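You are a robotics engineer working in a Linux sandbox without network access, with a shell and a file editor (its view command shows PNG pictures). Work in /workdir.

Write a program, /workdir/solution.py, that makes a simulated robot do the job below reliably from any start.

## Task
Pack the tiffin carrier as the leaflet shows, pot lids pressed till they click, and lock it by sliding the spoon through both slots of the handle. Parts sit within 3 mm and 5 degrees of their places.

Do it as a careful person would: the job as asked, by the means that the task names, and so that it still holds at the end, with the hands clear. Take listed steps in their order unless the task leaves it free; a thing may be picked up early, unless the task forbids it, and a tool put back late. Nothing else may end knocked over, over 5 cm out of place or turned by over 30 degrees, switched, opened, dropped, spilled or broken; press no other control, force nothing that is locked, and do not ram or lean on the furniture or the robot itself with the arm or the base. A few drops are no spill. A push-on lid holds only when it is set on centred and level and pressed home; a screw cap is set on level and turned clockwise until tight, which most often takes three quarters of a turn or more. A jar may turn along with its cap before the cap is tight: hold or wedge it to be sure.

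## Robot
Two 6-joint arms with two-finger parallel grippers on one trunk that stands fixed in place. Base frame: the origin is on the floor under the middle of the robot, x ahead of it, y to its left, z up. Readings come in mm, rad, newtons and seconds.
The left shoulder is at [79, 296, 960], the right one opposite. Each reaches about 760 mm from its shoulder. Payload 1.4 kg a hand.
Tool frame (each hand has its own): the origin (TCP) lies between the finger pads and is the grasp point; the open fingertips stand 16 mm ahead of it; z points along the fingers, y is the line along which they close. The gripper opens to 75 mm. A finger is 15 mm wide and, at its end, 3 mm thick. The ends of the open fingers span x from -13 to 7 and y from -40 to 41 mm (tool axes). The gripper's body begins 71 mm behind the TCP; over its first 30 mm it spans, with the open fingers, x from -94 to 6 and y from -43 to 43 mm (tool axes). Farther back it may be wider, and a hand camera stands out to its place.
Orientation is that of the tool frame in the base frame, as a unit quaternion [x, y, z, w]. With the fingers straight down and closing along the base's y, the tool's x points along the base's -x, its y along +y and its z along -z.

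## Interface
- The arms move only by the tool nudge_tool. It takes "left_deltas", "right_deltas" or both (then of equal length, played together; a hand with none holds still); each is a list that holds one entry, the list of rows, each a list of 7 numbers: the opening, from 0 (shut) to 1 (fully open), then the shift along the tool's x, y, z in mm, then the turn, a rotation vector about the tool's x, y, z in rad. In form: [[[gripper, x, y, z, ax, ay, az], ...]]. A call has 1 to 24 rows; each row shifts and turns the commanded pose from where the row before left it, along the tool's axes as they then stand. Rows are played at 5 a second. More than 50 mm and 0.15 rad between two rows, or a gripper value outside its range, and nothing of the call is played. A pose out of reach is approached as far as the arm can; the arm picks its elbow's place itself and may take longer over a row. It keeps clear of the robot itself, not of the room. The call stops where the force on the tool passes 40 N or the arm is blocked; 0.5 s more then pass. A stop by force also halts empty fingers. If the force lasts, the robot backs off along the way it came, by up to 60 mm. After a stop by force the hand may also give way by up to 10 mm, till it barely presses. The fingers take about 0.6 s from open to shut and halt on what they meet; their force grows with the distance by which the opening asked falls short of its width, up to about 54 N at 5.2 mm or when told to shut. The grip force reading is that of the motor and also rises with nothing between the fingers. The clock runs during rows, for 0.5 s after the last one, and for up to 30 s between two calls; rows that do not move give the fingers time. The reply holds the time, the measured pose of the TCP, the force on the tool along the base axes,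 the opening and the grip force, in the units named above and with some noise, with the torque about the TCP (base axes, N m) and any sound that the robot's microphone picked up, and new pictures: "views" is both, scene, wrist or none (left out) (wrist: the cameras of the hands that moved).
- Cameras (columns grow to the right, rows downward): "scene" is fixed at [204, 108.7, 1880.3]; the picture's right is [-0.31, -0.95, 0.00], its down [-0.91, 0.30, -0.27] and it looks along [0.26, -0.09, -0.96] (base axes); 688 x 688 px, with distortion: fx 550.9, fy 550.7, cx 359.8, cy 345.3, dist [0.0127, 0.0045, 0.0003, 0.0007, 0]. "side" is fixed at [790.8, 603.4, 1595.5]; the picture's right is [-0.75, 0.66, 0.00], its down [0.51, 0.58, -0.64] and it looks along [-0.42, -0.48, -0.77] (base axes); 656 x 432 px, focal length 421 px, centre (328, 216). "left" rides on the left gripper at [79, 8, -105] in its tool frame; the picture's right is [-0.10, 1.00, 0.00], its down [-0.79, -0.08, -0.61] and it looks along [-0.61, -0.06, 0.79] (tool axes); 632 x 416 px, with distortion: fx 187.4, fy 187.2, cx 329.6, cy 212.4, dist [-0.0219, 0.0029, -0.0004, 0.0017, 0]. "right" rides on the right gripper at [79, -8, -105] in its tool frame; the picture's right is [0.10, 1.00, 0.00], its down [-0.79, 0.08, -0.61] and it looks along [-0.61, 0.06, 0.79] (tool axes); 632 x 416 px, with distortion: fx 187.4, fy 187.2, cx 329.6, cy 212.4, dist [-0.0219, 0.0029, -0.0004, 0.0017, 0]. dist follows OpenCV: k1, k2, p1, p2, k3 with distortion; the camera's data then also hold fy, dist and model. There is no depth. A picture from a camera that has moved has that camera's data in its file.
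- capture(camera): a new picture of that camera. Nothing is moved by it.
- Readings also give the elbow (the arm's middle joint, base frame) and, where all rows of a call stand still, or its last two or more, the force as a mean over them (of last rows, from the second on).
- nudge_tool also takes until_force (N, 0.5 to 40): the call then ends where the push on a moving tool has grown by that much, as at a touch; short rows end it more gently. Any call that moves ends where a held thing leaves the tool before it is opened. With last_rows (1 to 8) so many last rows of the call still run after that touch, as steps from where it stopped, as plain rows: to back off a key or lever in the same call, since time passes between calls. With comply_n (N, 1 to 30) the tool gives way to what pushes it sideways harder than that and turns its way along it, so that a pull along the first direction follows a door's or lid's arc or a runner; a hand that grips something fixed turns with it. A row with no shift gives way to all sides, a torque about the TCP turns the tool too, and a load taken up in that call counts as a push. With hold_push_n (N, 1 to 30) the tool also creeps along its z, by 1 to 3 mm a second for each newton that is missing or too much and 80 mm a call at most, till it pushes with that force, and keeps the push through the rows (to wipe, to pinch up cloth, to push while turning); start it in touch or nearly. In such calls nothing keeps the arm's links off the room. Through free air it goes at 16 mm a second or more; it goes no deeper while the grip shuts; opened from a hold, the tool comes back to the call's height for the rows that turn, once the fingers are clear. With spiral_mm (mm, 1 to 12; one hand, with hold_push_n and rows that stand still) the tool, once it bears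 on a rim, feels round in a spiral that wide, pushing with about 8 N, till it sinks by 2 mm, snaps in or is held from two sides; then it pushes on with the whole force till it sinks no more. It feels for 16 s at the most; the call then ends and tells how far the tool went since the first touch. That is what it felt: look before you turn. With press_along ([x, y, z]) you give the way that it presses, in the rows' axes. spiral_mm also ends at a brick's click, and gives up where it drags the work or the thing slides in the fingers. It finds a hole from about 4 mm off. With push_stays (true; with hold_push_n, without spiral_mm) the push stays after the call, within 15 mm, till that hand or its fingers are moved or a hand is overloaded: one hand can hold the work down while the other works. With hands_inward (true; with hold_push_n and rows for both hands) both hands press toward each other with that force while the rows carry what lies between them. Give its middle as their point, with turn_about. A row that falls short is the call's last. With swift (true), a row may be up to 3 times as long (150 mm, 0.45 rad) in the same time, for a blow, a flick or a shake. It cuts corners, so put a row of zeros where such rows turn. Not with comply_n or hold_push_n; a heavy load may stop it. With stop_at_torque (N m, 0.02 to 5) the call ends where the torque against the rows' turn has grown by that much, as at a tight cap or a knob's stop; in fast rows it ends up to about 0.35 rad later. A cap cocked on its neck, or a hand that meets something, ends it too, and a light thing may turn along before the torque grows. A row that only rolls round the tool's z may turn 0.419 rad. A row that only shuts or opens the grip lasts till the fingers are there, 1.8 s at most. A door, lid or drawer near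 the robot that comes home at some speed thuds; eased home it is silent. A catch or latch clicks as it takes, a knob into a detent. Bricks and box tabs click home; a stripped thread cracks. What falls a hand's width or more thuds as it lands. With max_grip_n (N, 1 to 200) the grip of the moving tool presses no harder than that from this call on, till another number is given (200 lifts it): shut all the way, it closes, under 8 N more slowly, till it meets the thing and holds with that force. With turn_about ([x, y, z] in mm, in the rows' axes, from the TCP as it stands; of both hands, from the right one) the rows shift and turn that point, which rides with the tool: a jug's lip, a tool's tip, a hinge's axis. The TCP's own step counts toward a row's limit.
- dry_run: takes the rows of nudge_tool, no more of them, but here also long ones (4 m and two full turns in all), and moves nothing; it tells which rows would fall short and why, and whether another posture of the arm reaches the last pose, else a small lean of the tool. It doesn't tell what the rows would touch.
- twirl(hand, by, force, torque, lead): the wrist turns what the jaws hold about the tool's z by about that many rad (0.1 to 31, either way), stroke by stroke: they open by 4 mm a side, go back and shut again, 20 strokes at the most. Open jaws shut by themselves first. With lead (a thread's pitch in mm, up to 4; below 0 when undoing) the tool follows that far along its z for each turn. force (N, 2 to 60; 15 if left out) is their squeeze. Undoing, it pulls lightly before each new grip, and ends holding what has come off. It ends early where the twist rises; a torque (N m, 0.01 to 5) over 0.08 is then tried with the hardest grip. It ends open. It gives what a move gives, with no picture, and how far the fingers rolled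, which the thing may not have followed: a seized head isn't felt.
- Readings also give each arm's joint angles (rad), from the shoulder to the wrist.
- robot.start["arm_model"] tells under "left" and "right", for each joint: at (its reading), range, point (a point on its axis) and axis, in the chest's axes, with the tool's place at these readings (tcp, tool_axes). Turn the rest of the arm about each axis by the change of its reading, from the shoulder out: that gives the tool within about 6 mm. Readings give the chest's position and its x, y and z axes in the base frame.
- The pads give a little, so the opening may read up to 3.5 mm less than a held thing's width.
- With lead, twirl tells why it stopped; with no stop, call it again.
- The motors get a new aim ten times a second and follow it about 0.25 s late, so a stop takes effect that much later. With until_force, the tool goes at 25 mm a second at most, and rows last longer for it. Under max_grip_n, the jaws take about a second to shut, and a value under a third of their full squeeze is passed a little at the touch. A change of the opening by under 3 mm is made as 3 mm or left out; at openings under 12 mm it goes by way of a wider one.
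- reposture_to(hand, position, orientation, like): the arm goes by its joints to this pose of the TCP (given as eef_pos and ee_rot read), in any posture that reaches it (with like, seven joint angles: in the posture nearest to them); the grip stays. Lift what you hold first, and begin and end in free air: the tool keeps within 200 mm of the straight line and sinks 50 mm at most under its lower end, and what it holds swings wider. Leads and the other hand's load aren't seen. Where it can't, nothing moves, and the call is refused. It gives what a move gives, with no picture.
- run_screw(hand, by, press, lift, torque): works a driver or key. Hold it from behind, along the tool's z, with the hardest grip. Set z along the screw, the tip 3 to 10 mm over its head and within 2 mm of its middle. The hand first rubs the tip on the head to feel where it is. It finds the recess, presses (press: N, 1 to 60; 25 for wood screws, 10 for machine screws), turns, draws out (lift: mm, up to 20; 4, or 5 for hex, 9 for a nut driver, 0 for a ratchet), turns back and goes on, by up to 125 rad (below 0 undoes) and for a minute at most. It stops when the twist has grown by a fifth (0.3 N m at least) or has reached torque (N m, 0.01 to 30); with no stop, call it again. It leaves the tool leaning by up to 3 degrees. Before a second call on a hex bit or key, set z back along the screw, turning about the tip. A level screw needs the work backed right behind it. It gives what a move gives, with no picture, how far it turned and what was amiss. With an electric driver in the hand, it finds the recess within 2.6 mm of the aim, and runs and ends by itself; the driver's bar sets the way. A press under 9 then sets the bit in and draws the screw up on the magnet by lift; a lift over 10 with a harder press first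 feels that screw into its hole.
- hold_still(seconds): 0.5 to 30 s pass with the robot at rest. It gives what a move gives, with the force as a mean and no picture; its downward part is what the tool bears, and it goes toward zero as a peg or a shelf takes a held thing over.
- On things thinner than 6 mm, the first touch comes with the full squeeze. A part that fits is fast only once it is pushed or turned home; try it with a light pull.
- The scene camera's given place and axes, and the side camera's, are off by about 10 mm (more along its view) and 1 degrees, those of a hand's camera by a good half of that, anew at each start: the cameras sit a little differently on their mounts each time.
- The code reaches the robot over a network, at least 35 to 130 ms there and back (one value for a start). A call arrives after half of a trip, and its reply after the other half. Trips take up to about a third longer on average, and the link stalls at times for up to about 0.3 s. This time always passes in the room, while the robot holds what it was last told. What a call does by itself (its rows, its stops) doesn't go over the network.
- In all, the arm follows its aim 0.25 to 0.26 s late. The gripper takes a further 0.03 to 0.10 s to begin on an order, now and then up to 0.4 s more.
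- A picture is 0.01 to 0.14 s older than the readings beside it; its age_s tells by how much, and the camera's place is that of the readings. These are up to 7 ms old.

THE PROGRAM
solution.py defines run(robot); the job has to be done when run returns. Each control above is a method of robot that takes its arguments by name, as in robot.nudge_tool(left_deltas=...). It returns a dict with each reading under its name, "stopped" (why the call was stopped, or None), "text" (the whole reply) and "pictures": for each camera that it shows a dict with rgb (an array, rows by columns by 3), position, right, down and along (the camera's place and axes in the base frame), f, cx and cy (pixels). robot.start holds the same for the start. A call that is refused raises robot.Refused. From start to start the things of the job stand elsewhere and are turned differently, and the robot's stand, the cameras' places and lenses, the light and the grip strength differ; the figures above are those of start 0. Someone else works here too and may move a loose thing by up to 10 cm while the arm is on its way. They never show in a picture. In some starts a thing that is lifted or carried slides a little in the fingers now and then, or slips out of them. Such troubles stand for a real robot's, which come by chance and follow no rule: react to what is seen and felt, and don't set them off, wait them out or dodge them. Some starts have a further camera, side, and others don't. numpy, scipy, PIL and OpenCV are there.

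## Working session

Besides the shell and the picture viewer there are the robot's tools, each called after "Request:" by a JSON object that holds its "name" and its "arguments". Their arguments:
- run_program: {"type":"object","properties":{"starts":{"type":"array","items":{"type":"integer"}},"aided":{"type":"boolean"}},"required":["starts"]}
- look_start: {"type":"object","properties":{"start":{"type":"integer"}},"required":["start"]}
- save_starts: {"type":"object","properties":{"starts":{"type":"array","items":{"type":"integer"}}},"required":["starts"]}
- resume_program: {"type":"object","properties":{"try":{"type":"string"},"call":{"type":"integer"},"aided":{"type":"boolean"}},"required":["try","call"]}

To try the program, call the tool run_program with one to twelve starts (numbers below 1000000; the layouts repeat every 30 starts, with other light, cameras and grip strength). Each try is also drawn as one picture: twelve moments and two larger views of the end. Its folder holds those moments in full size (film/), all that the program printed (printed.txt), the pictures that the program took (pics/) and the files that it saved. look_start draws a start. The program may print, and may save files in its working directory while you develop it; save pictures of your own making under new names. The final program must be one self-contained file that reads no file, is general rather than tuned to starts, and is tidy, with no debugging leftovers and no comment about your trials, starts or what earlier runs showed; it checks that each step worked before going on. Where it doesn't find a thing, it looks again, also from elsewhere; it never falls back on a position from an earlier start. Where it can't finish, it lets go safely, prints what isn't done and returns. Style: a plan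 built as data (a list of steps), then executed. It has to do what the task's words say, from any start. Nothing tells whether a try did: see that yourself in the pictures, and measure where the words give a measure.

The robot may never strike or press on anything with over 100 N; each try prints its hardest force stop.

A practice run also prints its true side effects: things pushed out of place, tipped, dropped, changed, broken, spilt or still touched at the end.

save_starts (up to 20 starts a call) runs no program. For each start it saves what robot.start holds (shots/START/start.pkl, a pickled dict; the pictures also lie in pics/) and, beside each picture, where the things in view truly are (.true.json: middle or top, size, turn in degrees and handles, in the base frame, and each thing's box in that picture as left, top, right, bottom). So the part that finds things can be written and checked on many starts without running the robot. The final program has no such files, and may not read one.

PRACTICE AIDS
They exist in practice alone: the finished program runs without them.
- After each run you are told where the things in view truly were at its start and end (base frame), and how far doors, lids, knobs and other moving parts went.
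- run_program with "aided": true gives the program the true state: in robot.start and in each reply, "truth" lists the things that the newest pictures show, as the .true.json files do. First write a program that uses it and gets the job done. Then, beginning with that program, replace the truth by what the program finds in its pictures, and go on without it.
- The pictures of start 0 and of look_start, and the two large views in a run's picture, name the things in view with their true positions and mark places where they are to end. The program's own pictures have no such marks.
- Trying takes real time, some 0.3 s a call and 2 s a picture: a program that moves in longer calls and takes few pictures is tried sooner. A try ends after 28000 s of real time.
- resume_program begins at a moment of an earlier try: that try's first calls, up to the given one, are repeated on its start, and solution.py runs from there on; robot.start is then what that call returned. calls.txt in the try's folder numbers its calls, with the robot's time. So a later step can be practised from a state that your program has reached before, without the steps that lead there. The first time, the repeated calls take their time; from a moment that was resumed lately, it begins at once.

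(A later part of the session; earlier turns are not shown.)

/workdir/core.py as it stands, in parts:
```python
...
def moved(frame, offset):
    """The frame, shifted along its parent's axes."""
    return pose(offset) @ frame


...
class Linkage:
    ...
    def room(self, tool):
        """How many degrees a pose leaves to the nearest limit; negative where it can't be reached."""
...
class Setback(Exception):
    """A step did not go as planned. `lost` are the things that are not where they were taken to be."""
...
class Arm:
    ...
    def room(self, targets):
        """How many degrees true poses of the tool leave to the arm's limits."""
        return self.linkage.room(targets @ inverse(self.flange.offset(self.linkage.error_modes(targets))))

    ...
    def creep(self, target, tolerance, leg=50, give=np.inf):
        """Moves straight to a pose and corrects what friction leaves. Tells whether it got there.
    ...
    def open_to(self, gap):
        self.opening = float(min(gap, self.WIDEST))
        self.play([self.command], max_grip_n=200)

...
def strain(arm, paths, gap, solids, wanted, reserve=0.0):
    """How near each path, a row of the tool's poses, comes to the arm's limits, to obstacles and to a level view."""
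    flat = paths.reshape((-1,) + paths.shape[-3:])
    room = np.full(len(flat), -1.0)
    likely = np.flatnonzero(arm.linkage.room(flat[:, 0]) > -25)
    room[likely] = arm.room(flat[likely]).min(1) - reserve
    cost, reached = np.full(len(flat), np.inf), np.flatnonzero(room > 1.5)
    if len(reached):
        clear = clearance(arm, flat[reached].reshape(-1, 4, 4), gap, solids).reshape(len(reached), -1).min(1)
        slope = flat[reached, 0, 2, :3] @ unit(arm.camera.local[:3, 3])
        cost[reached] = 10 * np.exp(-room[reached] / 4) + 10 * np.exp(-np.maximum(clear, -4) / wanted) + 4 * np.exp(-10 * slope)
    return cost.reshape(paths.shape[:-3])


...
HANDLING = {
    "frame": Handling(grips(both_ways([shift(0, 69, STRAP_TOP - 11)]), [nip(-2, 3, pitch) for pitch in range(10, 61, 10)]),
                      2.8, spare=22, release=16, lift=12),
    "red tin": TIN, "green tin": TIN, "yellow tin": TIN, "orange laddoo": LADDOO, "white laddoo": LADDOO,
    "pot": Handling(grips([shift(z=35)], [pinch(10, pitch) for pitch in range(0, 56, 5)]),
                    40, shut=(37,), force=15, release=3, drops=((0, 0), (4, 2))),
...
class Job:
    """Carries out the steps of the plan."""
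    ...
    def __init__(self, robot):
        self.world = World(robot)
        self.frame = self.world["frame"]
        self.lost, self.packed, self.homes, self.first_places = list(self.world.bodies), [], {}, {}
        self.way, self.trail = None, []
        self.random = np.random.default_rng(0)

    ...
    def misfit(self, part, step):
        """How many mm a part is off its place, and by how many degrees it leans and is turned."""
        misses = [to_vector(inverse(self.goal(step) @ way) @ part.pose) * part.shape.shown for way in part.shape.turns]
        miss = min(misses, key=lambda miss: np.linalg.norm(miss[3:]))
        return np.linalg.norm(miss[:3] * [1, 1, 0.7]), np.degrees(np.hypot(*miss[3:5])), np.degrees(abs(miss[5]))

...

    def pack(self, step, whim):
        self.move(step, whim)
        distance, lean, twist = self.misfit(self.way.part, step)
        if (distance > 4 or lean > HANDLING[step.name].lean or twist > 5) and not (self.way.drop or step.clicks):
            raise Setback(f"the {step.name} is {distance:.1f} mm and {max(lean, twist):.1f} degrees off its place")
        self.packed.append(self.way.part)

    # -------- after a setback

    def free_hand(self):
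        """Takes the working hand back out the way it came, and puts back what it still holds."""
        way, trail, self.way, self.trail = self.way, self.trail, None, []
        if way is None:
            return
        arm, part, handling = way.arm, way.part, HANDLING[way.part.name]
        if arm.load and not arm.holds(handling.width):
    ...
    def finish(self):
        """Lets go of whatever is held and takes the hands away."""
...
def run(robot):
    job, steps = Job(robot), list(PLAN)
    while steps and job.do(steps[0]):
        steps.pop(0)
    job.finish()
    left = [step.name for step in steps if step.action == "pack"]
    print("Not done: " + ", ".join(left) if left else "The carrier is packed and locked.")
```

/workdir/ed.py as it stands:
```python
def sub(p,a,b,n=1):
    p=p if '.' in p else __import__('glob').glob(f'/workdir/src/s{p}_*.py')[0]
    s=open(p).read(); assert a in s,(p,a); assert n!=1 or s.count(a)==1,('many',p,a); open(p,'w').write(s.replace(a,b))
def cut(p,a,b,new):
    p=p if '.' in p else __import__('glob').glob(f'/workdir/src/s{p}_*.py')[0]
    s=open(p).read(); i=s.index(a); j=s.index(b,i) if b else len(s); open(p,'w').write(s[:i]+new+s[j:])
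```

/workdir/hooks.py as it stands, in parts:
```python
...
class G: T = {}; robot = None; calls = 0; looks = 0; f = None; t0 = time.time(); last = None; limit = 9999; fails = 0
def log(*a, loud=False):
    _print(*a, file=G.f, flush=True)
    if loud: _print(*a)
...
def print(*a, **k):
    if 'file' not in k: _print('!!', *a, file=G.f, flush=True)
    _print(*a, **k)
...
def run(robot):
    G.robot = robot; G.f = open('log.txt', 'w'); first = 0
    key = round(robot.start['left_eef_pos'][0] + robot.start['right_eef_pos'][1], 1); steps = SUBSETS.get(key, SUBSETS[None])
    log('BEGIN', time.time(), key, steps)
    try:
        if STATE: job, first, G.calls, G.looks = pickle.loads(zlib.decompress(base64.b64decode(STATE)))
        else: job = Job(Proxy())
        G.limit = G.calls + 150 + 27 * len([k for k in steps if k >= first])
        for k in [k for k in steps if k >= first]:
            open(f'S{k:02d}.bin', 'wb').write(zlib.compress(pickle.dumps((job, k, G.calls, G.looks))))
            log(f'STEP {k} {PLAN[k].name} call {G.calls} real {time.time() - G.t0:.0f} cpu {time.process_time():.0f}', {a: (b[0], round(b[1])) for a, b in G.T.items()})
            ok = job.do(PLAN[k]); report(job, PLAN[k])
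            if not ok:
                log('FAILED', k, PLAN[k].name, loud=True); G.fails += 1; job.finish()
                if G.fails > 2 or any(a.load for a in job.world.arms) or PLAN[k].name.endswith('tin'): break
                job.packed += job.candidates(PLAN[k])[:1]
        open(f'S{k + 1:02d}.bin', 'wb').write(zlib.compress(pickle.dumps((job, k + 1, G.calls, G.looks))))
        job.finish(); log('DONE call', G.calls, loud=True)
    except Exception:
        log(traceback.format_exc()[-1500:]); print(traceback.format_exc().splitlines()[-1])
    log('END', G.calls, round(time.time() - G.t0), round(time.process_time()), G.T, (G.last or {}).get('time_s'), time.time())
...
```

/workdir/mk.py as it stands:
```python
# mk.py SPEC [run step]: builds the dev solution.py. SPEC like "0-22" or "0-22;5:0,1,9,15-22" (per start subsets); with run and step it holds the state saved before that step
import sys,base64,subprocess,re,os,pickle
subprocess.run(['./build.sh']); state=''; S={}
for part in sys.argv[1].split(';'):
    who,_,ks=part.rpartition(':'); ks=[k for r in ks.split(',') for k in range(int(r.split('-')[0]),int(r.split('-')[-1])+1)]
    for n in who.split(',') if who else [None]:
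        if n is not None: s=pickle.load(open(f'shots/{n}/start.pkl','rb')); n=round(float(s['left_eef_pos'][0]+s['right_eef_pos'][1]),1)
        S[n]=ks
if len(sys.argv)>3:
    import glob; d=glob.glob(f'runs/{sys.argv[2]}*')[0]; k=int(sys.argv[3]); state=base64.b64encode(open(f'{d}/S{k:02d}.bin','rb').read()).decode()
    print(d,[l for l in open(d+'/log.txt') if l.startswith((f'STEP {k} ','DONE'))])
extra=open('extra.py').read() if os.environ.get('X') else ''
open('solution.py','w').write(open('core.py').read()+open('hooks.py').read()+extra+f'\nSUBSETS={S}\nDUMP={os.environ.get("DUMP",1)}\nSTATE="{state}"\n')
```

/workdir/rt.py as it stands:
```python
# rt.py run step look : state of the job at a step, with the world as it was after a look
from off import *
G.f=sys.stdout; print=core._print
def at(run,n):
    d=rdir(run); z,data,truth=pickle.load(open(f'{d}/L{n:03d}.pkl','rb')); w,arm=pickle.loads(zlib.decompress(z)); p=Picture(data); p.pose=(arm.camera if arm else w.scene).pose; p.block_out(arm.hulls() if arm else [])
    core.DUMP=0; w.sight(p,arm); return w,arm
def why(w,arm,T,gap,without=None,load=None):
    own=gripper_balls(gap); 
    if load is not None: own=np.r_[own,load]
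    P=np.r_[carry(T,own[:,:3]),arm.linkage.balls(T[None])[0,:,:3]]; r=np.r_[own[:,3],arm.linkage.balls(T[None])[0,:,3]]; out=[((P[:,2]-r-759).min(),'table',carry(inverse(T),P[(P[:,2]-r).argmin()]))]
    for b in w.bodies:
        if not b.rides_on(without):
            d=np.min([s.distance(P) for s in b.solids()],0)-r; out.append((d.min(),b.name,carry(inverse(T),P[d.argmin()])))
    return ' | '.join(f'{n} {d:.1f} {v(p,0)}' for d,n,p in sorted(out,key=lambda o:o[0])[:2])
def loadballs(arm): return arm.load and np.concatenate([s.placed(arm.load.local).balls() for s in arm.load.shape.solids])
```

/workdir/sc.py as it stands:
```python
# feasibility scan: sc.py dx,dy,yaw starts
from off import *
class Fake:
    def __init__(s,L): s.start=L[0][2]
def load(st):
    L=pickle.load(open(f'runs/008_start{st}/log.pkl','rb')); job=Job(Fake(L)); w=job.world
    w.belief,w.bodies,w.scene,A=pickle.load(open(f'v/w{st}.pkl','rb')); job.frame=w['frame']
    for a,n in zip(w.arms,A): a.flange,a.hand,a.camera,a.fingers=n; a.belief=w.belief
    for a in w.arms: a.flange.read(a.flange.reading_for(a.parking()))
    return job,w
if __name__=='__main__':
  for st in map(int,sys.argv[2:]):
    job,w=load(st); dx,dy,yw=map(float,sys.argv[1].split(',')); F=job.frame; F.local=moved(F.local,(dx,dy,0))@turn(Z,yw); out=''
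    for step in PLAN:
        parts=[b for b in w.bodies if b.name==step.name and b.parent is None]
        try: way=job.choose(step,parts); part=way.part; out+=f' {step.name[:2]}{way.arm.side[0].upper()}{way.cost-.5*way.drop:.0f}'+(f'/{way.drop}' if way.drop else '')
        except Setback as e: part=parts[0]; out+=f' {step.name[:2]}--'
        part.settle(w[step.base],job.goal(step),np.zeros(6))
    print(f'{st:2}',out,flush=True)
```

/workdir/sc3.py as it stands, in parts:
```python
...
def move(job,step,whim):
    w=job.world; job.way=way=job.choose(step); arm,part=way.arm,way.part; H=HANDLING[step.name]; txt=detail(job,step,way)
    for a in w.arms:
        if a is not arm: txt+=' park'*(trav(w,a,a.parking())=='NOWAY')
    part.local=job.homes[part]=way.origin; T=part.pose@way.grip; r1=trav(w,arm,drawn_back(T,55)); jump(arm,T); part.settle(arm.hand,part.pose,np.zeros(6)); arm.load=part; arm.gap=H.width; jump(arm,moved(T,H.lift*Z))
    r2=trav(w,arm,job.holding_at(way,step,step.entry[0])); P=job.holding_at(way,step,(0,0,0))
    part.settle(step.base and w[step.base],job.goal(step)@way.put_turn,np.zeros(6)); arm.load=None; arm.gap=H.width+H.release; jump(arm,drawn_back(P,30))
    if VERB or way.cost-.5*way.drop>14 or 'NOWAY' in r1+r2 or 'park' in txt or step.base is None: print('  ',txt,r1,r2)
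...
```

```bash
cd /workdir && export OMP_NUM_THREADS=1 && python3 - <<'E'
from ed import *
sub('8','''        cost[reached] = 10 * np.exp(-room[reached] / 4) + 10 * np.exp(-np.maximum(clear, -4) / wanted) + 4 * np.exp(-10 * slope)
''','''        crowding = 10 * np.exp(-np.maximum(clear, -4) / wanted) + 2 * np.maximum(-4 - clear, 0)
        cost[reached] = 10 * np.exp(-room[reached] / 4) + crowding + 4 * np.exp(-10 * slope)
''')
cut('9','''    def pack(self, step, whim):''','''    # -------- after a setback''','''    def pack(self, step, whim):
        """Puts a part in its place and checks it there. A fault is only noted where the fingers can't take it again."""
        self.move(step, whim)
        distance, lean, twist = self.misfit(self.way.part, step)
        if (distance > 4 or lean > HANDLING[step.name].lean or twist > 5) and not step.clicks:
            fault = f"the {step.name} seems {distance:.1f} mm and {max(lean, twist):.1f} degrees off its place"
            if not self.way.drop:
                raise Setback(fault)
            self.faults.append(fault)
        self.packed.append(self.way.part)

''')
sub('9','''        self.way, self.trail = None, []
        self.random''','''        self.way, self.trail, self.faults = None, [], []
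        self.random''')
sub('9','''    print("Not done: " + ", ".join(left) if left else "The carrier is packed and locked.")''','''    print("Not done: " + ", ".join(left) if left else "The carrier is packed and locked.", *job.faults, sep="\\n")''')
sub('hooks.py',"job.finish(); log('DONE call', G.calls, loud=True)","job.finish(); log('DONE call', G.calls, *job.faults, loud=True)")
E
cp extra.py extra036.py; cat > extra.py <<'E'

_put = Job.put; G.dropped = False
def _dput(job, way, step):
    if step.name == 'spoon' and not G.dropped and job.first_places[job.frame][1, 3] < -30:
        G.dropped = True; log('TEST DROP', loud=True)
        way.arm.creep(moved(way.arm.pose, np.array([20.0, -70, 0])), 6); way.arm.open_to(46)
    _put(job, way, step)
Job.put = _dput
E
X=1 python3 mk.py 0-22 && timeout 500 python3 sc3.py 3 13 | cut -c1-150; df -h /workdir | tail -1
```

```text
START 3 [606 59]
 REHEARSE [606.4 59.0 759.2 0.2 -0.1 1.1] 418.6 cpu 7
 REHEARSE [571.4 59.0 759.2 0.2 -0.0 -14.9] 64.9 cpu 15
 REHEARSE [571.4 45.0 759.2 0.2 -0.0 -14.9] 50.3 cpu 24
 REHEARSE [571.4 73.1 759.2 0.2 -0.0 -14.9] 51.4 cpu 30
 REHEARSE [572.8 35.5 759.2 0.2 -0.0 -14.9] 43.6 cpu 39
 REHEARSE [572.8 82.5 759.2 0.2 -0.0 -14.9] 58.2 cpu 44
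 REHEARSE [581.2 26.7 759.2 0.2 -0.0 -14.9] 48.7 cpu 53
 REHEARSE [592.4 20.5 759.2 0.2 -0.0 -14.9] 48.3 cpu 60
 REHEARSE [592.4 97.6 759.2 0.2 -0.0 -14.9] 113.8 cpu 64
   frame l c4 d0 h1 p40 r0 r19 c11 > h-15 p40 r0 r24 c30.0 [30] [18]
 REHEARSE [482.5 57.2 759.1 0.0 0.0 0.8] 201.8 cpu 74
 REHEARSE [487.1 402.0 759.0 0.0 0.0 0.0] 43.6 cpu 82
   handle l c2 d0 h-89 p-0 r30 r58 c6 > h-90 p0 r30 r19 c30.0 [17, 30] [22, 30, 14]
   pot lid l c14 d0 h-40 p35 r-0 r18 c6 > h-85 p35 r0 r13 c0.3 [16, 23, 25] [24, 30, 3]
   carrier l c5 d0 h-51 p20 r19 r36 c3 > h-0 p30 r0 r41 c25.7 [30] [24]
   divider r c15 d0 h46 p50 r0 r40 c10 > h30 p50 r0 r33 c0.8 [30] [29, 23, 23, 2]
START 13 [582 -93]
 REHEARSE [582.1 -92.5 759.1 -0.1 -0.0 -0.1] 279.5 cpu 106
 REHEARSE [547.1 -92.5 759.1 -0.1 -0.0 -16.1] 44.3 cpu 120
 REHEARSE [547.1 -106.5 759.1 -0.1 -0.0 -16.1] 30.2 cpu 134
 REHEARSE [547.1 -78.5 759.1 -0.1 -0.0 -16.1] 10.2 cpu 147
 REHEARSE [548.5 -116.0 759.1 -0.1 -0.0 -16.1] 25.1 cpu 147
 REHEARSE [548.5 -69.0 759.1 -0.1 -0.0 -16.1] 10.7 cpu 155
 REHEARSE [556.8 -124.8 759.1 -0.1 -0.0 -16.1] 29.9 cpu 160
 REHEARSE [568.0 -131.1 759.1 -0.1 -0.0 -16.1] 38.0 cpu 164
 REHEARSE [568.0 -54.0 759.1 -0.1 -0.0 -16.1] 75.2 cpu 165
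   frame r c2 d0 h-0 p40 r-0 r33 c11 > h-16 p40 r-0 r44 c30.0 [30] [22]
 REHEARSE [457.5 -93.8 759.2 -0.0 0.0 0.6] 36.8 cpu 180
 REHEARSE [463.4 250.6 758.9 0.0 0.0 0.0] 9.4 cpu 193
   handle l c2 d0 h-89 p10 r45 r41 c6 > h-90 p10 r45 r38 c30.0 [8, 30] [30, 30, 14]
   carrier l c5 d0 h-32 p27 r21 r27 c3 > h-0 p35 r0 r31 c14.3 [6] [27]
/dev/vda        252G   15G   67G  18% /
```

Request:
{"name": "run_program", "arguments": {"starts": [153,160,151,163,150,159,154], "aided": true}}

```text
start 153: the program ran to its end; ended at 873 s after 643 calls; force stops 0; side effects: none; picture: runs/037_start153/film.png
truly, at the start (base frame, mm): red tin middle [470.0, 395.0, 787.0], turned -90.0 degrees; chutney pot middle [420.0, -115.0, 776.0], turned 0.0 degrees; chutney pot middle [420.0, -185.0, 776.0], turned -90.0 degrees; chutney pot middle [420.0, -255.0, 776.0], turned -90.0 degrees; pitha roll middle [393.0, -340.0, 769.0], turned -90.0 degrees; cross divider middle [600.0, -140.0, 777.0], turned 0.0 degrees; orange laddoo middle [570.0, -267.0, 777.0], turned 0.0 degrees; white coconut laddoo middle [570.0, -337.0, 777.0], turned 0.0 degrees; green tin middle [630.0, 397.0, 787.0], turned -90.0 degrees; orange laddoo middle [640.0, -267.0, 777.0], turned 0.0 degrees; pitha roll middle [445.0, -340.0, 769.0], turned -90.0 degrees; pitha roll middle [497.0, -340.0, 769.0], turned -90.0 degrees; white coconut laddoo middle [640.0, -337.0, 777.0], turned 0.0 degrees; carrier lid middle [593.0, 262.0, 791.0], turned -11.0 degrees; carrier handle middle [460.0, 50.0, 798.0], turned -90.0 degrees; locking spoon middle [375.0, 28.0, 775.0], turned -90.0 degrees
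truly, at the end (base frame, mm): red tin middle [552.0, 27.0, 791.0], turned -104.0 degrees; chutney pot middle [529.0, 2.0, 784.0], turned -22.0 degrees; chutney pot middle [584.0, 19.0, 784.0], turned -60.0 degrees; chutney pot middle [543.0, 59.0, 784.0], turned -90.0 degrees; pitha roll middle [519.0, 36.0, 878.0], turned 74.0 degrees; cross divider middle [552.0, 26.0, 836.0], turned -15.0 degrees; orange laddoo middle [560.0, 60.0, 835.0], turned 44.0 degrees; white coconut laddoo middle [586.0, 18.0, 835.0], turned 25.0 degrees; green tin middle [552.0, 27.0, 842.0], turned -105.0 degrees; orange laddoo middle [542.0, -7.0, 836.0], turned -15.0 degrees; pitha roll middle [553.0, 27.0, 878.0], turned 74.0 degrees; pitha roll middle [583.0, 18.0, 878.0], turned 73.0 degrees; white coconut laddoo middle [518.0, 36.0, 836.0], turned 7.0 degrees; carrier lid middle [551.0, 28.0, 925.0], turned -26.0 degrees; carrier handle middle [552.0, 27.0, 968.0], turned -105.0 degrees; locking spoon middle [548.0, 12.0, 938.0], turned -105.0 degrees
pot: the yellow tin has been moved
carrier lid: the fingers missed the carrier lid
DONE call 643

start 160: the program ran to its end; ended at 889 s after 631 calls; force stops 0; side effects: none; picture: runs/037_start160/film.png
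truly, at the start (base frame, mm): red tin middle [470.0, 395.0, 787.0], turned -90.0 degrees; chutney pot middle [420.0, -115.0, 776.0], turned 0.0 degrees; chutney pot middle [420.0, -185.0, 776.0], turned -90.0 degrees; chutney pot middle [420.0, -255.0, 776.0], turned -90.0 degrees; pitha roll middle [393.0, -340.0, 769.0], turned -90.0 degrees; cross divider middle [600.0, -140.0, 777.0], turned 0.0 degrees; orange laddoo middle [570.0, -267.0, 777.0], turned 0.0 degrees; white coconut laddoo middle [570.0, -337.0, 777.0], turned 0.0 degrees; green tin middle [630.0, 395.0, 787.0], turned -90.0 degrees; orange laddoo middle [640.0, -267.0, 777.0], turned 0.0 degrees; pitha roll middle [445.0, -340.0, 769.0], turned -90.0 degrees; pitha roll middle [497.0, -340.0, 769.0], turned -90.0 degrees; white coconut laddoo middle [640.0, -337.0, 777.0], turned 0.0 degrees; carrier lid middle [603.0, 246.0, 771.0], turned -3.0 degrees; carrier handle middle [460.0, 50.0, 798.0], turned -90.0 degrees; locking spoon middle [375.0, 28.0, 775.0], turned -90.0 degrees
truly, at the end (base frame, mm): red tin middle [553.0, 26.0, 791.0], turned -107.0 degrees; chutney pot middle [529.0, 3.0, 784.0], turned -32.0 degrees; chutney pot middle [585.0, 17.0, 784.0], turned -50.0 degrees; chutney pot middle [546.0, 59.0, 784.0], turned -127.0 degrees; pitha roll middle [520.0, 37.0, 878.0], turned 74.0 degrees; cross divider middle [555.0, 27.0, 836.0], turned -16.0 degrees; orange laddoo middle [563.0, 59.0, 836.0], turned 64.0 degrees; white coconut laddoo middle [587.0, 16.0, 837.0], turned 13.0 degrees; green tin middle [554.0, 26.0, 842.0], turned -106.0 degrees; orange laddoo middle [534.0, -8.0, 837.0], turned -13.0 degrees; pitha roll middle [555.0, 26.0, 878.0], turned 73.0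 degrees; pitha roll middle [587.0, 17.0, 879.0], turned 78.0 degrees; white coconut laddoo middle [520.0, 37.0, 835.0], turned -16.0 degrees; carrier lid middle [552.0, 26.0, 926.0], turned -19.0 degrees; carrier handle middle [550.0, 28.0, 969.0], turned -106.0 degrees; locking spoon middle [547.0, 12.0, 939.0], turned -106.0 degrees
DONE call 631

start 151: the program ran to its end; ended at 935 s after 663 calls; force stops 0; side effects: none; picture: runs/037_start151/film.png
truly, at the start (base frame, mm): red tin middle [470.0, 295.0, 787.0], turned -90.0 degrees; chutney pot middle [420.0, -215.0, 776.0], turned 0.0 degrees; chutney pot middle [420.0, -285.0, 776.0], turned -90.0 degrees; chutney pot middle [420.0, -355.0, 776.0], turned -90.0 degrees; pitha roll middle [393.0, -440.0, 769.0], turned -90.0 degrees; cross divider middle [600.0, -240.0, 777.0], turned 0.0 degrees; orange laddoo middle [570.0, -367.0, 777.0], turned 0.0 degrees; white coconut laddoo middle [570.0, -437.0, 777.0], turned 0.0 degrees; green tin middle [630.0, 295.0, 787.0], turned -90.0 degrees; orange laddoo middle [640.0, -367.0, 777.0], turned 0.0 degrees; pitha roll middle [445.0, -440.0, 769.0], turned -90.0 degrees; pitha roll middle [497.0, -440.0, 769.0], turned -90.0 degrees; white coconut laddoo middle [640.0, -437.0, 777.0], turned 0.0 degrees; carrier lid middle [600.0, 137.0, 771.0], turned -1.0 degrees; carrier handle middle [460.0, -50.0, 798.0], turned -90.0 degrees; locking spoon middle [375.0, -72.0, 775.0], turned -90.0 degrees
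truly, at the end (base frame, mm): red tin middle [549.0, -61.0, 791.0], turned -107.0 degrees; chutney pot middle [524.0, -85.0, 784.0], turned -17.0 degrees; chutney pot middle [582.0, -71.0, 784.0], turned -26.0 degrees; chutney pot middle [541.0, -29.0, 784.0], turned 44.0 degrees; pitha roll middle [516.0, -53.0, 878.0], turned 73.0 degrees; cross divider middle [551.0, -61.0, 836.0], turned -17.0 degrees; orange laddoo middle [560.0, -28.0, 836.0], turned 77.0 degrees; white coconut laddoo middle [582.0, -72.0, 835.0], turned 3.0 degrees; green tin middle [549.0, -61.0, 842.0], turned -107.0 degrees; orange laddoo middle [538.0, -94.0, 835.0], turned -39.0 degrees; pitha roll middle [549.0, -62.0, 878.0], turned 73.0 degrees; pitha roll middle [583.0, -73.0, 878.0], turned 78.0 degrees; white coconut laddoo middle [516.0, -51.0, 836.0], turned 1.0 degrees; carrier lid middle [548.0, -64.0, 925.0], turned 7.0 degrees; carrier handle middle [548.0, -61.0, 968.0], turned -106.0 degrees; locking spoon middle [543.0, -76.0, 938.0], turned -107.0 degrees
white laddoo: the right arm was stopped: stopped in row 4 (right hand): the held thing left the tool; the commanded pose is now the measured one
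spoon: the spoon does not go in
DONE call 663

start 163: the program ran to its end; ended at 931 s after 660 calls; force stops 0; side effects: none; picture: runs/037_start163/film.png
truly, at the start (base frame, mm): red tin middle [470.0, 245.0, 787.0], turned -90.0 degrees; chutney pot middle [420.0, -265.0, 776.0], turned 0.0 degrees; chutney pot middle [420.0, -335.0, 776.0], turned -90.0 degrees; chutney pot middle [420.0, -405.0, 776.0], turned -90.0 degrees; pitha roll middle [393.0, -490.0, 769.0], turned -90.0 degrees; cross divider middle [600.0, -290.0, 777.0], turned 0.0 degrees; orange laddoo middle [570.0, -417.0, 777.0], turned 0.0 degrees; white coconut laddoo middle [570.0, -487.0, 777.0], turned 0.0 degrees; green tin middle [631.0, 247.0, 787.0], turned -90.0 degrees; orange laddoo middle [640.0, -417.0, 777.0], turned 0.0 degrees; pitha roll middle [445.0, -490.0, 769.0], turned -90.0 degrees; pitha roll middle [497.0, -490.0, 769.0], turned -90.0 degrees; white coconut laddoo middle [640.0, -487.0, 777.0], turned 0.0 degrees; carrier lid middle [599.0, 111.0, 791.0], turned 0.0 degrees; carrier handle middle [460.0, -100.0, 798.0], turned -90.0 degrees; locking spoon middle [375.0, -122.0, 775.0], turned -90.0 degrees
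truly, at the end (base frame, mm): red tin middle [538.0, -88.0, 791.0], turned -109.0 degrees; chutney pot middle [533.0, -55.0, 784.0], turned 89.0 degrees; chutney pot middle [513.0, -111.0, 784.0], turned -19.0 degrees; chutney pot middle [570.0, -99.0, 784.0], turned -146.0 degrees; pitha roll middle [573.0, -97.0, 879.0], turned 73.0 degrees; cross divider middle [540.0, -87.0, 836.0], turned -18.0 degrees; orange laddoo middle [549.0, -55.0, 836.0], turned 91.0 degrees; white coconut laddoo middle [573.0, -98.0, 837.0], turned 11.0 degrees; green tin middle [540.0, -88.0, 842.0], turned -108.0 degrees; orange laddoo middle [529.0, -122.0, 836.0], turned -39.0 degrees; pitha roll middle [539.0, -87.0, 878.0], turned 73.0 degrees; pitha roll middle [507.0, -76.0, 878.0], turned 72.0 degrees; white coconut laddoo middle [506.0, -77.0, 835.0], turned -9.0 degrees; carrier lid middle [539.0, -86.0, 926.0], turned 5.0 degrees; carrier handle middle [538.0, -87.0, 968.0], turned -108.0 degrees; locking spoon middle [533.0, -105.0, 938.0], turned -108.0 degrees
TEST DROP
spoon: the spoon has turned in the fingers
DONE call 660

start 150: the program ran to its end; ended at 889 s after 643 calls; force stops 0; side effects: none; picture: runs/037_start150/film.png
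truly, at the start (base frame, mm): red tin middle [420.0, 445.0, 787.0], turned -90.0 degrees; chutney pot middle [370.0, -65.0, 776.0], turned 0.0 degrees; chutney pot middle [370.0, -135.0, 776.0], turned -90.0 degrees; chutney pot middle [370.0, -205.0, 776.0], turned -90.0 degrees; pitha roll middle [343.0, -290.0, 769.0], turned -90.0 degrees; cross divider middle [550.0, -90.0, 777.0], turned 0.0 degrees; orange laddoo middle [520.0, -217.0, 777.0], turned 0.0 degrees; white coconut laddoo middle [520.0, -287.0, 777.0], turned 0.0 degrees; green tin middle [580.0, 445.0, 787.0], turned -90.0 degrees; orange laddoo middle [590.0, -217.0, 777.0], turned 0.0 degrees; pitha roll middle [395.0, -290.0, 769.0], turned -90.0 degrees; pitha roll middle [447.0, -290.0, 769.0], turned -90.0 degrees; white coconut laddoo middle [590.0, -287.0, 777.0], turned 0.0 degrees; carrier lid middle [553.0, 308.0, 791.0], turned 0.0 degrees; carrier handle middle [410.0, 100.0, 798.0], turned -90.0 degrees; locking spoon middle [325.0, 78.0, 775.0], turned -90.0 degrees
truly, at the end (base frame, mm): red tin middle [507.0, 69.0, 791.0], turned -108.0 degrees; chutney pot middle [482.0, 46.0, 784.0], turned 179.0 degrees; chutney pot middle [500.0, 102.0, 784.0], turned -109.0 degrees; chutney pot middle [539.0, 59.0, 784.0], turned -49.0 degrees; pitha roll middle [473.0, 78.0, 878.0], turned -107.0 degrees; cross divider middle [507.0, 68.0, 836.0], turned -18.0 degrees; orange laddoo middle [518.0, 101.0, 836.0], turned 33.0 degrees; white coconut laddoo middle [540.0, 57.0, 835.0], turned 11.0 degrees; green tin middle [507.0, 69.0, 842.0], turned -108.0 degrees; orange laddoo middle [495.0, 34.0, 835.0], turned -19.0 degrees; pitha roll middle [506.0, 68.0, 878.0], turned -107.0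 degrees; pitha roll middle [539.0, 58.0, 878.0], turned -105.0 degrees; white coconut laddoo middle [473.0, 79.0, 836.0], turned 2.0 degrees; carrier lid middle [507.0, 68.0, 925.0], turned 88.0 degrees; carrier handle middle [508.0, 69.0, 968.0], turned 72.0 degrees; locking spoon middle [502.0, 56.0, 938.0], turned -108.0 degrees
pot: the fingers missed the pot
DONE call 643

start 159: the program ran to its end; ended at 832 s after 597 calls; force stops 0; side effects: none; picture: runs/037_start159/film.png
truly, at the start (base frame, mm): red tin middle [470.0, 345.0, 787.0], turned -90.0 degrees; chutney pot middle [420.0, -165.0, 776.0], turned 0.0 degrees; chutney pot middle [420.0, -235.0, 776.0], turned -90.0 degrees; chutney pot middle [420.0, -305.0, 776.0], turned -90.0 degrees; pitha roll middle [393.0, -390.0, 769.0], turned -90.0 degrees; cross divider middle [600.0, -190.0, 777.0], turned 0.0 degrees; orange laddoo middle [570.0, -317.0, 777.0], turned 0.0 degrees; white coconut laddoo middle [570.0, -387.0, 777.0], turned 0.0 degrees; green tin middle [630.0, 346.0, 787.0], turned -90.0 degrees; orange laddoo middle [640.0, -317.0, 777.0], turned 0.0 degrees; pitha roll middle [445.0, -390.0, 769.0], turned -90.0 degrees; pitha roll middle [497.0, -390.0, 769.0], turned -90.0 degrees; white coconut laddoo middle [640.0, -387.0, 777.0], turned 0.0 degrees; carrier lid middle [586.0, 210.0, 771.0], turned -4.0 degrees; carrier handle middle [460.0, 0.0, 798.0], turned -90.0 degrees; locking spoon middle [375.0, -22.0, 775.0], turned -90.0 degrees
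truly, at the end (base frame, mm): red tin middle [550.0, -11.0, 791.0], turned -106.0 degrees; chutney pot middle [525.0, -34.0, 784.0], turned -24.0 degrees; chutney pot middle [543.0, 22.0, 784.0], turned -120.0 degrees; chutney pot middle [582.0, -21.0, 784.0], turned -166.0 degrees; pitha roll middle [516.0, -5.0, 878.0], turned 76.0 degrees; cross divider middle [552.0, -11.0, 836.0], turned -15.0 degrees; orange laddoo middle [559.0, 22.0, 835.0], turned 46.0 degrees; white coconut laddoo middle [585.0, -21.0, 836.0], turned 16.0 degrees; green tin middle [551.0, -12.0, 842.0], turned -105.0 degrees; orange laddoo middle [541.0, -46.0, 837.0], turned -14.0 degrees; pitha roll middle [550.0, -12.0, 878.0], turned 76.0 degrees; pitha roll middle [583.0, -20.0, 878.0], turned 75.0 degrees; white coconut laddoo middle [517.0, -2.0, 836.0], turned -3.0 degrees; carrier lid middle [549.0, -11.0, 926.0], turned -18.0 degrees; carrier handle middle [549.0, -13.0, 968.0], turned -105.0 degrees; locking spoon middle [547.0, -27.0, 938.0], turned -105.0 degrees
DONE call 597

start 154: the program ran to its end; ended at 1001 s after 697 calls; force stops 0; side effects: none; picture: runs/037_start154/film.png
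truly, at the start (base frame, mm): red tin middle [420.0, 245.0, 787.0], turned -90.0 degrees; chutney pot middle [370.0, -265.0, 776.0], turned 0.0 degrees; chutney pot middle [370.0, -335.0, 776.0], turned -90.0 degrees; chutney pot middle [370.0, -405.0, 776.0], turned -90.0 degrees; pitha roll middle [343.0, -490.0, 769.0], turned -90.0 degrees; cross divider middle [550.0, -290.0, 777.0], turned 0.0 degrees; orange laddoo middle [520.0, -417.0, 777.0], turned 0.0 degrees; white coconut laddoo middle [520.0, -487.0, 777.0], turned 0.0 degrees; green tin middle [580.0, 245.0, 787.0], turned -90.0 degrees; orange laddoo middle [590.0, -417.0, 777.0], turned 0.0 degrees; pitha roll middle [395.0, -490.0, 769.0], turned -90.0 degrees; pitha roll middle [447.0, -490.0, 769.0], turned -90.0 degrees; white coconut laddoo middle [590.0, -487.0, 777.0], turned 0.0 degrees; carrier lid middle [545.0, 75.0, 771.0], turned 0.0 degrees; carrier handle middle [410.0, -100.0, 798.0], turned -90.0 degrees; locking spoon middle [325.0, -122.0, 775.0], turned -90.0 degrees
truly, at the end (base frame, mm): red tin middle [498.0, -97.0, 791.0], turned -104.0 degrees; chutney pot middle [475.0, -122.0, 784.0], turned 20.0 degrees; chutney pot middle [530.0, -105.0, 784.0], turned -155.0 degrees; chutney pot middle [490.0, -65.0, 784.0], turned 24.0 degrees; pitha roll middle [532.0, -106.0, 879.0], turned 80.0 degrees; cross divider middle [501.0, -97.0, 836.0], turned -14.0 degrees; orange laddoo middle [507.0, -65.0, 836.0], turned 65.0 degrees; white coconut laddoo middle [533.0, -107.0, 837.0], turned 5.0 degrees; green tin middle [499.0, -98.0, 842.0], turned -104.0 degrees; orange laddoo middle [494.0, -125.0, 837.0], turned 5.0 degrees; pitha roll middle [499.0, -98.0, 878.0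], turned 76.0 degrees; pitha roll middle [466.0, -89.0, 878.0], turned 76.0 degrees; white coconut laddoo middle [464.0, -88.0, 835.0], turned 5.0 degrees; carrier lid middle [498.0, -98.0, 926.0], turned 39.0 degrees; carrier handle middle [498.0, -96.0, 968.0], turned -104.0 degrees; locking spoon middle [494.0, -116.0, 938.0], turned -104.0 degrees
TEST DROP
spoon: the spoon is not where it was
spoon: the spoon does not go in
DONE call 697
```

```bash
cd /workdir && export OMP_NUM_THREADS=1 && ls runs/037_start160 | grep -v "^[LPS][0-9]"; grep -l "truly" runs/037_start160/* 2>/dev/null; for s in 153 160 151 163 150 159 154; do echo "== $s"; grep -h "^  TRUE\|^!!" runs/037_start$s/log.txt | grep -i "laddoo\|roll\|!!\|spoon\|divider" | sed 's/basetilt . //; s/goal.*//' | cut -c1-150; done
```

```text
calls.txt
film
film.png
log.txt
pics
printed.txt
solution.py
runs/037_start160/solution.py
== 153
!! pot: the yellow tin has been moved
!! carrier lid: the fingers missed the carrier lid
  TRUE divider [-0.7 -1.2 -6.0] yaw 90 tilt 1 est [-0.4 -1.1 0.8 0.5 -0.6 0.1] 
  TRUE orange laddoo [-0.2 34.0 -7.0] yaw -31 tilt 1 est [0.2 -0.6 0.0 -0.0 0.0 70.0] 
  TRUE orange laddoo [-1.5 -35.4 -6.0] yaw 90 tilt 1 est [-0.3 -0.3 0.0 0.0 -0.0 -0.1] 
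  TRUE white laddoo [34.9 0.5 -7.0] yaw -50 tilt 1 est [0.2 0.7 0.1 -0.0 -0.0 10.0] 
  TRUE white laddoo [-36.1 0.3 -6.0] yaw -69 tilt 1 est [0.3 0.3 -0.0 0.0 0.0 10.3] 
  TRUE roll [32.3 -0.7 36.0] yaw -2 tilt 1 est [0.2 0.1 -0.0 -0.0 -0.0 -0.6] 
  TRUE roll [1.0 0.3 36.0] yaw -1 tilt 1 est [0.8 -0.2 0.0 0.0 -0.0 0.0] 
  TRUE roll [-34.2 0.2 36.0] yaw -1 tilt 1 est [1.4 -0.6 -0.0 -0.0 0.0 -0.1] 
  TRUE spoon [0.0 -15.5 96.0] yaw 0 tilt 0 est [-0.0 1.1 -0.6 -0.5 -0.4 -0.1] 
== 160
  TRUE divider [0.7 1.2 -6.0] yaw 90 tilt 1 est [-0.5 0.5 0.8 0.2 -0.3 0.1] 
  TRUE orange laddoo [-0.4 34.2 -6.0] yaw -10 tilt 1 est [-0.9 -0.2 0.0 0.0 0.0 79.6] 
  TRUE orange laddoo [-0.4 34.2 -6.0] yaw -10 tilt 1 est [-0.3 -0.5 -0.0 0.0 0.0 0.3] 
  TRUE white laddoo [34.5 -0.5 -5.0] yaw -61 tilt 1 est [0.2 -0.3 0.0 -0.0 0.0 9.9] 
  TRUE white laddoo [-35.7 1.2 -7.0] yaw 90 tilt 1 est [0.4 0.0 0.0 0.0 -0.0 -0.1] 
  TRUE roll [34.2 0.4 37.0] yaw 4 tilt 1 est [0.9 -0.5 0.0 -0.0 -0.0 0.0] 
  TRUE roll [1.0 0.3 36.0] yaw -1 tilt 1 est [-0.1 -0.4 0.0 0.0 0.0 0.0] 
  TRUE roll [-35.7 1.2 36.0] yaw 0 tilt 1 est [-1.9 0.5 0.0 0.0 -0.0 0.5] 
  TRUE spoon [-2.9 -15.4 97.0] yaw 0 tilt 2 est [-0.6 1.3 -0.0 0.2 -0.4 -0.3] 
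== 151
  TRUE divider [0.3 -1.0 -6.0] yaw -90 tilt 1 est [1.0 0.1 0.2 0.5 -0.7 0.2] 
  TRUE orange laddoo [0.3 34.8 -6.0] yaw 4 tilt 1 est [0.4 0.3 -0.0 -0.0 -0.0 80.0] 
  TRUE orange laddoo [-1.8 -35.1 -7.0] yaw 68 tilt 1 est [-0.0 0.0 0.0 -0.0 -0.0 -9.8] 
  TRUE white laddoo [33.8 -1.2 -7.0] yaw -70 tilt 1 est [0.1 -0.5 0.0 -0.0 0.0 0.1] 
!! white laddoo: the right arm was stopped: stopped in row 4 (right hand): the held thing left the tool; the commanded pose is now the measured one
  TRUE white laddoo [-35.4 -0.4 -6.0] yaw -72 tilt 1 est [-0.1 0.1 0.0 -0.0 -0.0 -0.0] 
  TRUE roll [35.1 -1.8 36.0] yaw 5 tilt 54 est [-0.6 0.4 0.0 0.0 -0.0 0.8] 
  TRUE roll [-0.7 -1.2 36.0] yaw -1 tilt 1 est [-0.0 -0.4 0.0 -0.0 0.0 -0.1] 
  TRUE roll [-34.9 -2.3 36.0] yaw 0 tilt 1 est [-0.1 -1.2 -0.0 -0.0 0.0 0.3] 
!! spoon: the spoon does not go in
  TRUE spoon [-1.4 -16.1 96.0] yaw 0 tilt 0 est [-0.4 -0.3 -0.3 -0.7 -0.1 -0.2] 
== 163
  TRUE divider [-0.3 1.0 -6.0] yaw -90 tilt 1 est [-1.5 1.4 0.6 -0.4 -0.9 0.5] 
  TRUE orange laddoo [-1.0 35.4 -6.0] yaw 19 tilt 1 est [-0.8 0.1 0.0 0.0 0.0 109.9] 
  TRUE orange laddoo [-0.3 -34.8 -6.0] yaw 69 tilt 1 est [0.6 -0.4 0.0 0.0 0.0 -10.0] 
  TRUE white laddoo [34.5 0.1 -5.0] yaw -62 tilt 1 est [0.0 0.6 0.0 0.0 -0.0 10.3] 
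  TRUE white laddoo [-35.7 -0.0 -7.0] yaw -81 tilt 1 est [0.5 -0.2 0.0 0.0 -0.0 -9.7] 
  TRUE roll [34.5 0.7 37.0] yaw 1 tilt 1 est [1.6 -0.4 0.0 0.0 -0.0 -0.2] 
  TRUE roll [-1.3 0.6 36.0] yaw 1 tilt 1 est [-0.5 0.1 0.0 -0.0 -0.0 0.2] 
  TRUE roll [-35.1 1.2 36.0] yaw 0 tilt 1 est [-0.4 -0.2 -0.0 -0.0 0.0 0.1] 
!! spoon: the spoon has turned in the fingers
  TRUE spoon [-1.4 -18.3 96.0] yaw 0 tilt 0 est [-0.1 -1.4 -0.8 1.2 -0.4 0.3] 
== 150
!! pot: the fingers missed the pot
  TRUE divider [1.3 -0.6 -6.0] yaw -90 tilt 1 est [1.0 -0.5 0.4 0.4 -0.4 0.1] 
  TRUE orange laddoo [1.5 34.1 -6.0] yaw -39 tilt 1 est [1.3 -0.5 0.0 -0.0 0.0 70.0] 
  TRUE orange laddoo [0.0 -35.7 -7.0] yaw 89 tilt 1 est [0.6 -0.9 0.0 0.0 -0.0 -0.2] 
  TRUE white laddoo [35.1 -1.2 -7.0] yaw -61 tilt 1 est [0.4 -0.7 0.0 0.0 0.0 9.7] 
  TRUE white laddoo [-34.5 -0.7 -6.0] yaw -70 tilt 1 est [0.3 -0.8 0.0 0.0 0.0 10.3] 
  TRUE roll [33.8 -0.6 36.0] yaw 3 tilt 1 est [-0.2 -0.6 -0.0 -0.0 -0.0 0.3] 
  TRUE roll [-0.6 -1.3 36.0] yaw 1 tilt 1 est [0.1 -0.2 -0.0 0.0 0.0 0.0] 
  TRUE roll [-35.1 -1.9 36.0] yaw 1 tilt 1 est [-0.5 -0.9 -0.0 -0.0 0.0 0.5] 
  TRUE spoon [-0.7 -13.9 96.0] yaw 0 tilt 0 est [-0.2 1.7 0.2 -0.3 -0.4 -0.2] 
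== 159
  TRUE divider [0.7 1.2 -6.0] yaw -90 tilt 1 est [0.4 0.9 1.0 0.1 -0.1 -0.0] 
  TRUE orange laddoo [-1.1 34.9 -7.0] yaw -29 tilt 1 est [-0.3 0.1 0.0 0.0 -0.0 79.9] 
  TRUE orange laddoo [-0.9 -35.4 -5.0] yaw -89 tilt 1 est [-0.1 -0.6 0.1 -0.0 -0.0 -0.0] 
  TRUE white laddoo [35.2 0.1 -6.0] yaw -59 tilt 1 est [1.5 0.1 0.0 0.0 0.0 10.1] 
  TRUE white laddoo [-35.4 0.9 -6.0] yaw -78 tilt 1 est [0.4 0.7 0.0 0.0 0.0 -0.1] 
  TRUE roll [33.0 0.6 36.0] yaw 0 tilt 1 est [0.9 -0.2 0.0 0.0 -0.0 0.2] 
  TRUE roll [-1.0 -0.3 36.0] yaw 1 tilt 1 est [-0.0 0.0 0.0 0.0 -0.0 0.2] 
  TRUE roll [-35.6 -2.3 36.0] yaw 1 tilt 1 est [-0.3 -0.7 -0.0 -0.0 0.0 -0.0] 
  TRUE spoon [0.0 -15.5 96.0] yaw 0 tilt 0 est [0.3 -1.3 -0.3 -0.4 -0.5 -0.0] 
== 154
  TRUE divider [1.0 0.2 -6.0] yaw 90 tilt 1 est [1.0 0.5 0.4 0.2 -0.2 0.2] 
  TRUE orange laddoo [-0.2 34.0 -6.0] yaw -11 tilt 1 est [-0.2 -0.3 -0.0 0.0 -0.0 80.1] 
  TRUE orange laddoo [2.4 -28.3 -5.0] yaw -70 tilt 34 est [0.8 -0.2 0.0 -0.0 -0.0 130.0] 
  TRUE white laddoo [35.2 0.1 -5.0] yaw -71 tilt 1 est [-0.6 -0.2 -0.0 0.0 -0.0 0.0] 
  TRUE white laddoo [-36.1 -0.4 -7.0] yaw -70 tilt 1 est [-1.2 0.4 -0.0 0.0 0.0 -0.1] 
  TRUE roll [33.9 0.8 37.0] yaw 4 tilt 1 est [-0.5 -0.2 -0.0 -0.0 0.0 1.3] 
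  TRUE roll [33.9 0.8 37.0] yaw 4 tilt 1 est [0.4 -0.2 0.0 0.0 0.0 -0.0] 
  TRUE roll [0.3 -1.0 36.0] yaw 0 tilt 1 est [-0.5 -0.5 -0.0 -0.0 0.0 0.5] 
!! spoon: the spoon is not where it was
!! spoon: the spoon does not go in
  TRUE spoon [-0.5 -18.7 96.0] yaw 0 tilt 0 est [0.1 -0.7 -0.8 1.1 0.0 0.3] 
```

```bash
cd /workdir && export OMP_NUM_THREADS=1 && python3 ry.py 037; python3 lad.py laddoo 037 | cut -c1-220; cat lad.py
```

```text
037_start150 y-g [-0.5 1.6 50.4 0.2 0.1 -0.1]   | [-0.1 -1.6] est [0.4 -1.2] | [-0.6 -2.4] est [2.3 -0.2] | [-1.1 -3.1] est [-0.5 -0.9]
037_start151 y-g [-0.7 -0.7 50.5 0.2 -0.1 -0.1]   | [1.3 -0.6] est [0.0 -0.1] | [-0.4 -0.1] est [0.3 -0.4] | [-0.6 -1.2] est [-0.1 -1.2]
037_start153 y-g [-1.4 0.0 50.6 0.1 0.0 -1.1]   | [-0.8 -0.3] est [-0.1 -0.3] | [1.9 -0.0] est [2.0 0.1] | [0.7 -0.8] est [1.4 -0.6]
037_start154 y-g [0.4 1.1 50.6 0.2 0.2 -0.1]   | [0.2 -0.1] est [-0.3 -0.7] | [0.5 -1.9] est [0.7 -0.9] | [0.3 -1.8] est [-0.5 -0.5]
037_start159 y-g [-1.1 -1.1 50.5 0.1 -0.0 0.0]   | [-0.0 1.1] est [0.3 0.3] | [0.0 0.3] est [1.8 0.2] | [-0.6 -1.7] est [-0.3 -0.7]
037_start160 y-g [0.9 0.2 50.5 0.1 0.2 -0.3]   | [-0.1 0.5] est [0.1 0.7] | [0.7 0.2] est [0.8 -0.6] | [-2.0 1.0] est [-1.9 0.5]
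037_start163 y-g [0.2 1.7 50.3 0.1 0.1 -0.3]   | [1.0 -0.7] est [1.6 -0.4] | [-0.7 -0.9] est [-0.3 -0.8] | [-0.5 -0.5] est [-0.4 -0.2]
[-0.  -0.7  0.4 -0.4] [0.9 1.1 1.  0.5] [0.8 0.8]
34 [ 0.2 -0.3  0.3 -0.2] [0.7 0.8 0.6 0.6]
0 [ 0.2 -0.7  1.1 -0.4] [0.9 1.  0.9 0.4]
-34 [-0.5 -1.2 -0.3 -0.5] [0.8 1.2 0.9 0.5]
037:150 o r d17 h52 p40 r-9 [ 0 35] pre -0.3 -1.7 post -0.3 -1.7 tilt 1
037:150 o r d23 h-18 p49 r-9 [  0 -35] pre 0.7 0.5 post 0.0 -0.7 tilt 1
037:150 w r d20 h-8 p44 r1 [35  0] pre -0.1 -1.2 post -0.1 -1.2 tilt 1
037:150 w r d17 h-8 p34 r6 [-35   0] pre 0.4 -0.8 post 0.4 -0.8 tilt 1
037:151 o r d17 h62 p40 r-4 [ 0 35] pre -0.2 -0.3 post -0.1 -0.3 tilt 1
037:151 o r d20 h-28 p39 r-10 [  0 -35] pre -1.3 -1.3 post -1.7 -0.4 tilt 1
037:151 w r d20 h-18 p39 r0 [35  0] pre -1.5 -0.2 post -1.2 -1.2 tilt 1
037:151 w r d17 h-17 p34 r0 [-35   0] pre -0.7 0.6 post -0.4 -0.4 tilt 1
037:153 o r d20 h56 p44 r-10 [ 0 35] pre -1.1 -0.1 post -1.0 -0.2 tilt 1
037:153 o r d23 h-14 p49 r-11 [  0 -35] pre -1.5 -0.4 post -1.5 -0.4 tilt 1
037:153 w r d20 h-4 p49 r-1 [35  0] pre -1.0 0.4 post -0.0 0.5 tilt 1
037:153 w r d17 h-4 p34 r5 [-35   0] pre -0.1 0.5 post -1.0 0.5 tilt 1
037:154 o r d20 h65 p40 r-6 [ 0 35] pre -1.1 0.0 post -1.0 0.0 tilt 1
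037:154 o r d14 h115 p-1 r-11 [  0 -35] pre -1.0 -1.8 post 3.6 -6.1 tilt 1
037:154 w r d17 h-15 p21 r0 [35  0] pre 0.2 0.1 post 0.2 0.1 tilt 1
037:154 w r d17 h-15 p31 r0 [-35   0] pre -0.4 0.9 post -1.1 -0.4 tilt 1
037:159 o r d20 h66 p39 r-5 [ 0 35] pre -0.3 1.0 post -0.3 1.1 tilt 1
037:159 o r d23 h-14 p45 r-11 [  0 -35] pre -0.9 -0.4 post -0.9 -0.4 tilt 1
037:159 w r d20 h-4 p45 r-1 [35  0] pre 1.2 0.1 post 0.2 0.1 tilt 1
037:159 w r d20 h-14 p40 r-1 [-35   0] pre -0.4 0.9 post -0.4 0.9 tilt 1
037:160 o r d20 h64 p40 r-6 [ 0 35] pre -0.9 0.3 post -0.9 0.3 tilt 1
037:160 o r d20 h-16 p46 r-10 [  0 -35] pre -0.4 69.2 post -0.4 69.2 tilt 1
037:160 w r d20 h-6 p46 r-0 [35  0] pre -0.6 -0.4 post -0.6 -0.4 tilt 1
037:160 w r d20 h-16 p41 r-0 [-35   0] pre -0.7 1.2 post -0.7 1.2 tilt 1
037:163 o r d20 h92 p45 r-1 [ 0 35] pre 0.7 0.8 post 0.7 0.8 tilt 1
037:163 o r d17 h-29 p41 r-10 [  0 -35] pre -0.3 0.2 post -0.3 0.1 tilt 1
037:163 w r d17 h-8 p31 r-0 [35  0] pre -0.5 0.2 post -0.5 0.2 tilt 1
037:163 w r d17 h-29 p36 r0 [-35   0] pre -0.7 -0.2 post -0.7 -0.1 tilt 1
[-0.43  0.02 -0.51 -0.11] [0.66 0.72 0.58 0.69] [0.39 0.45]
# lad.py kind runs: true offsets from the goal before and after the release, in the axes of the hand's heading
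import sys,re,glob,pickle,numpy as np
kind=sys.argv[1]; A=[]
for d in sorted(sum((glob.glob(f'runs/{r}*') for r in sys.argv[2:]),[])):
    last=None
    for l in open(d+'/log.txt'):
        m=re.match(r' WAY (.*) (left|right) cost ([\d.]+) drop (\d+).* put h(-?\d+) p(-?\d+) r(-?\d+)',l)
        if m: way=m.groups()
        m=re.search(r'^   c\d+ .* T\[(\S+) (\S+) (\S+) y',l)
        if m: last=np.array(m.groups(),float)
        m=re.match(r'  LOOK (\d+)',l)
        if m: n=int(m.group(1))
        m=re.match(r'  TRUE (.*'+kind+r') \[(\S+) (\S+) (\S+)\].* est \[(\S+) (\S+) .* goal \[(\S+) (\S+)',l)
        if m:
            truth=pickle.load(open(f'{d}/L{n:03d}.pkl','rb'))[2]; g=[t for t in truth if t['name']=='green tin']
            if not g: continue
            g=g[0]; a=np.radians((g['yaw']+180)%180-90); R=np.array([[np.cos(a),-np.sin(a)],[np.sin(a),np.cos(a)]]); v=np.array(m.groups()[1:],float)
            h=np.radians(float(way[4])); H=np.array([[np.cos(h),np.sin(h)],[-np.sin(h),np.cos(h)]])
            goal=np.array(g['centre'][:2])+R@v[5:7]; pre=H@(last[:2]-goal); post=H@R@(v[:2]-v[5:7]); A.append(np.r_[pre,post])
            print(d[5:].replace('_start',':'),way[0][0],way[1][0],'d'+way[3],'h%s p%s r%s'%way[4:],v[5:7].astype(int),'pre %.1f %.1f post %.1f %.1f'%(*pre,*post),'tilt',g['tilt'])
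A=np.array(A); ok=np.abs(A).max(1)<6; print(A[ok].mean(0).round(2),A[ok].std(0).round(2),(A[ok,2:]-A[ok,:2]).std(0).round(2))
```

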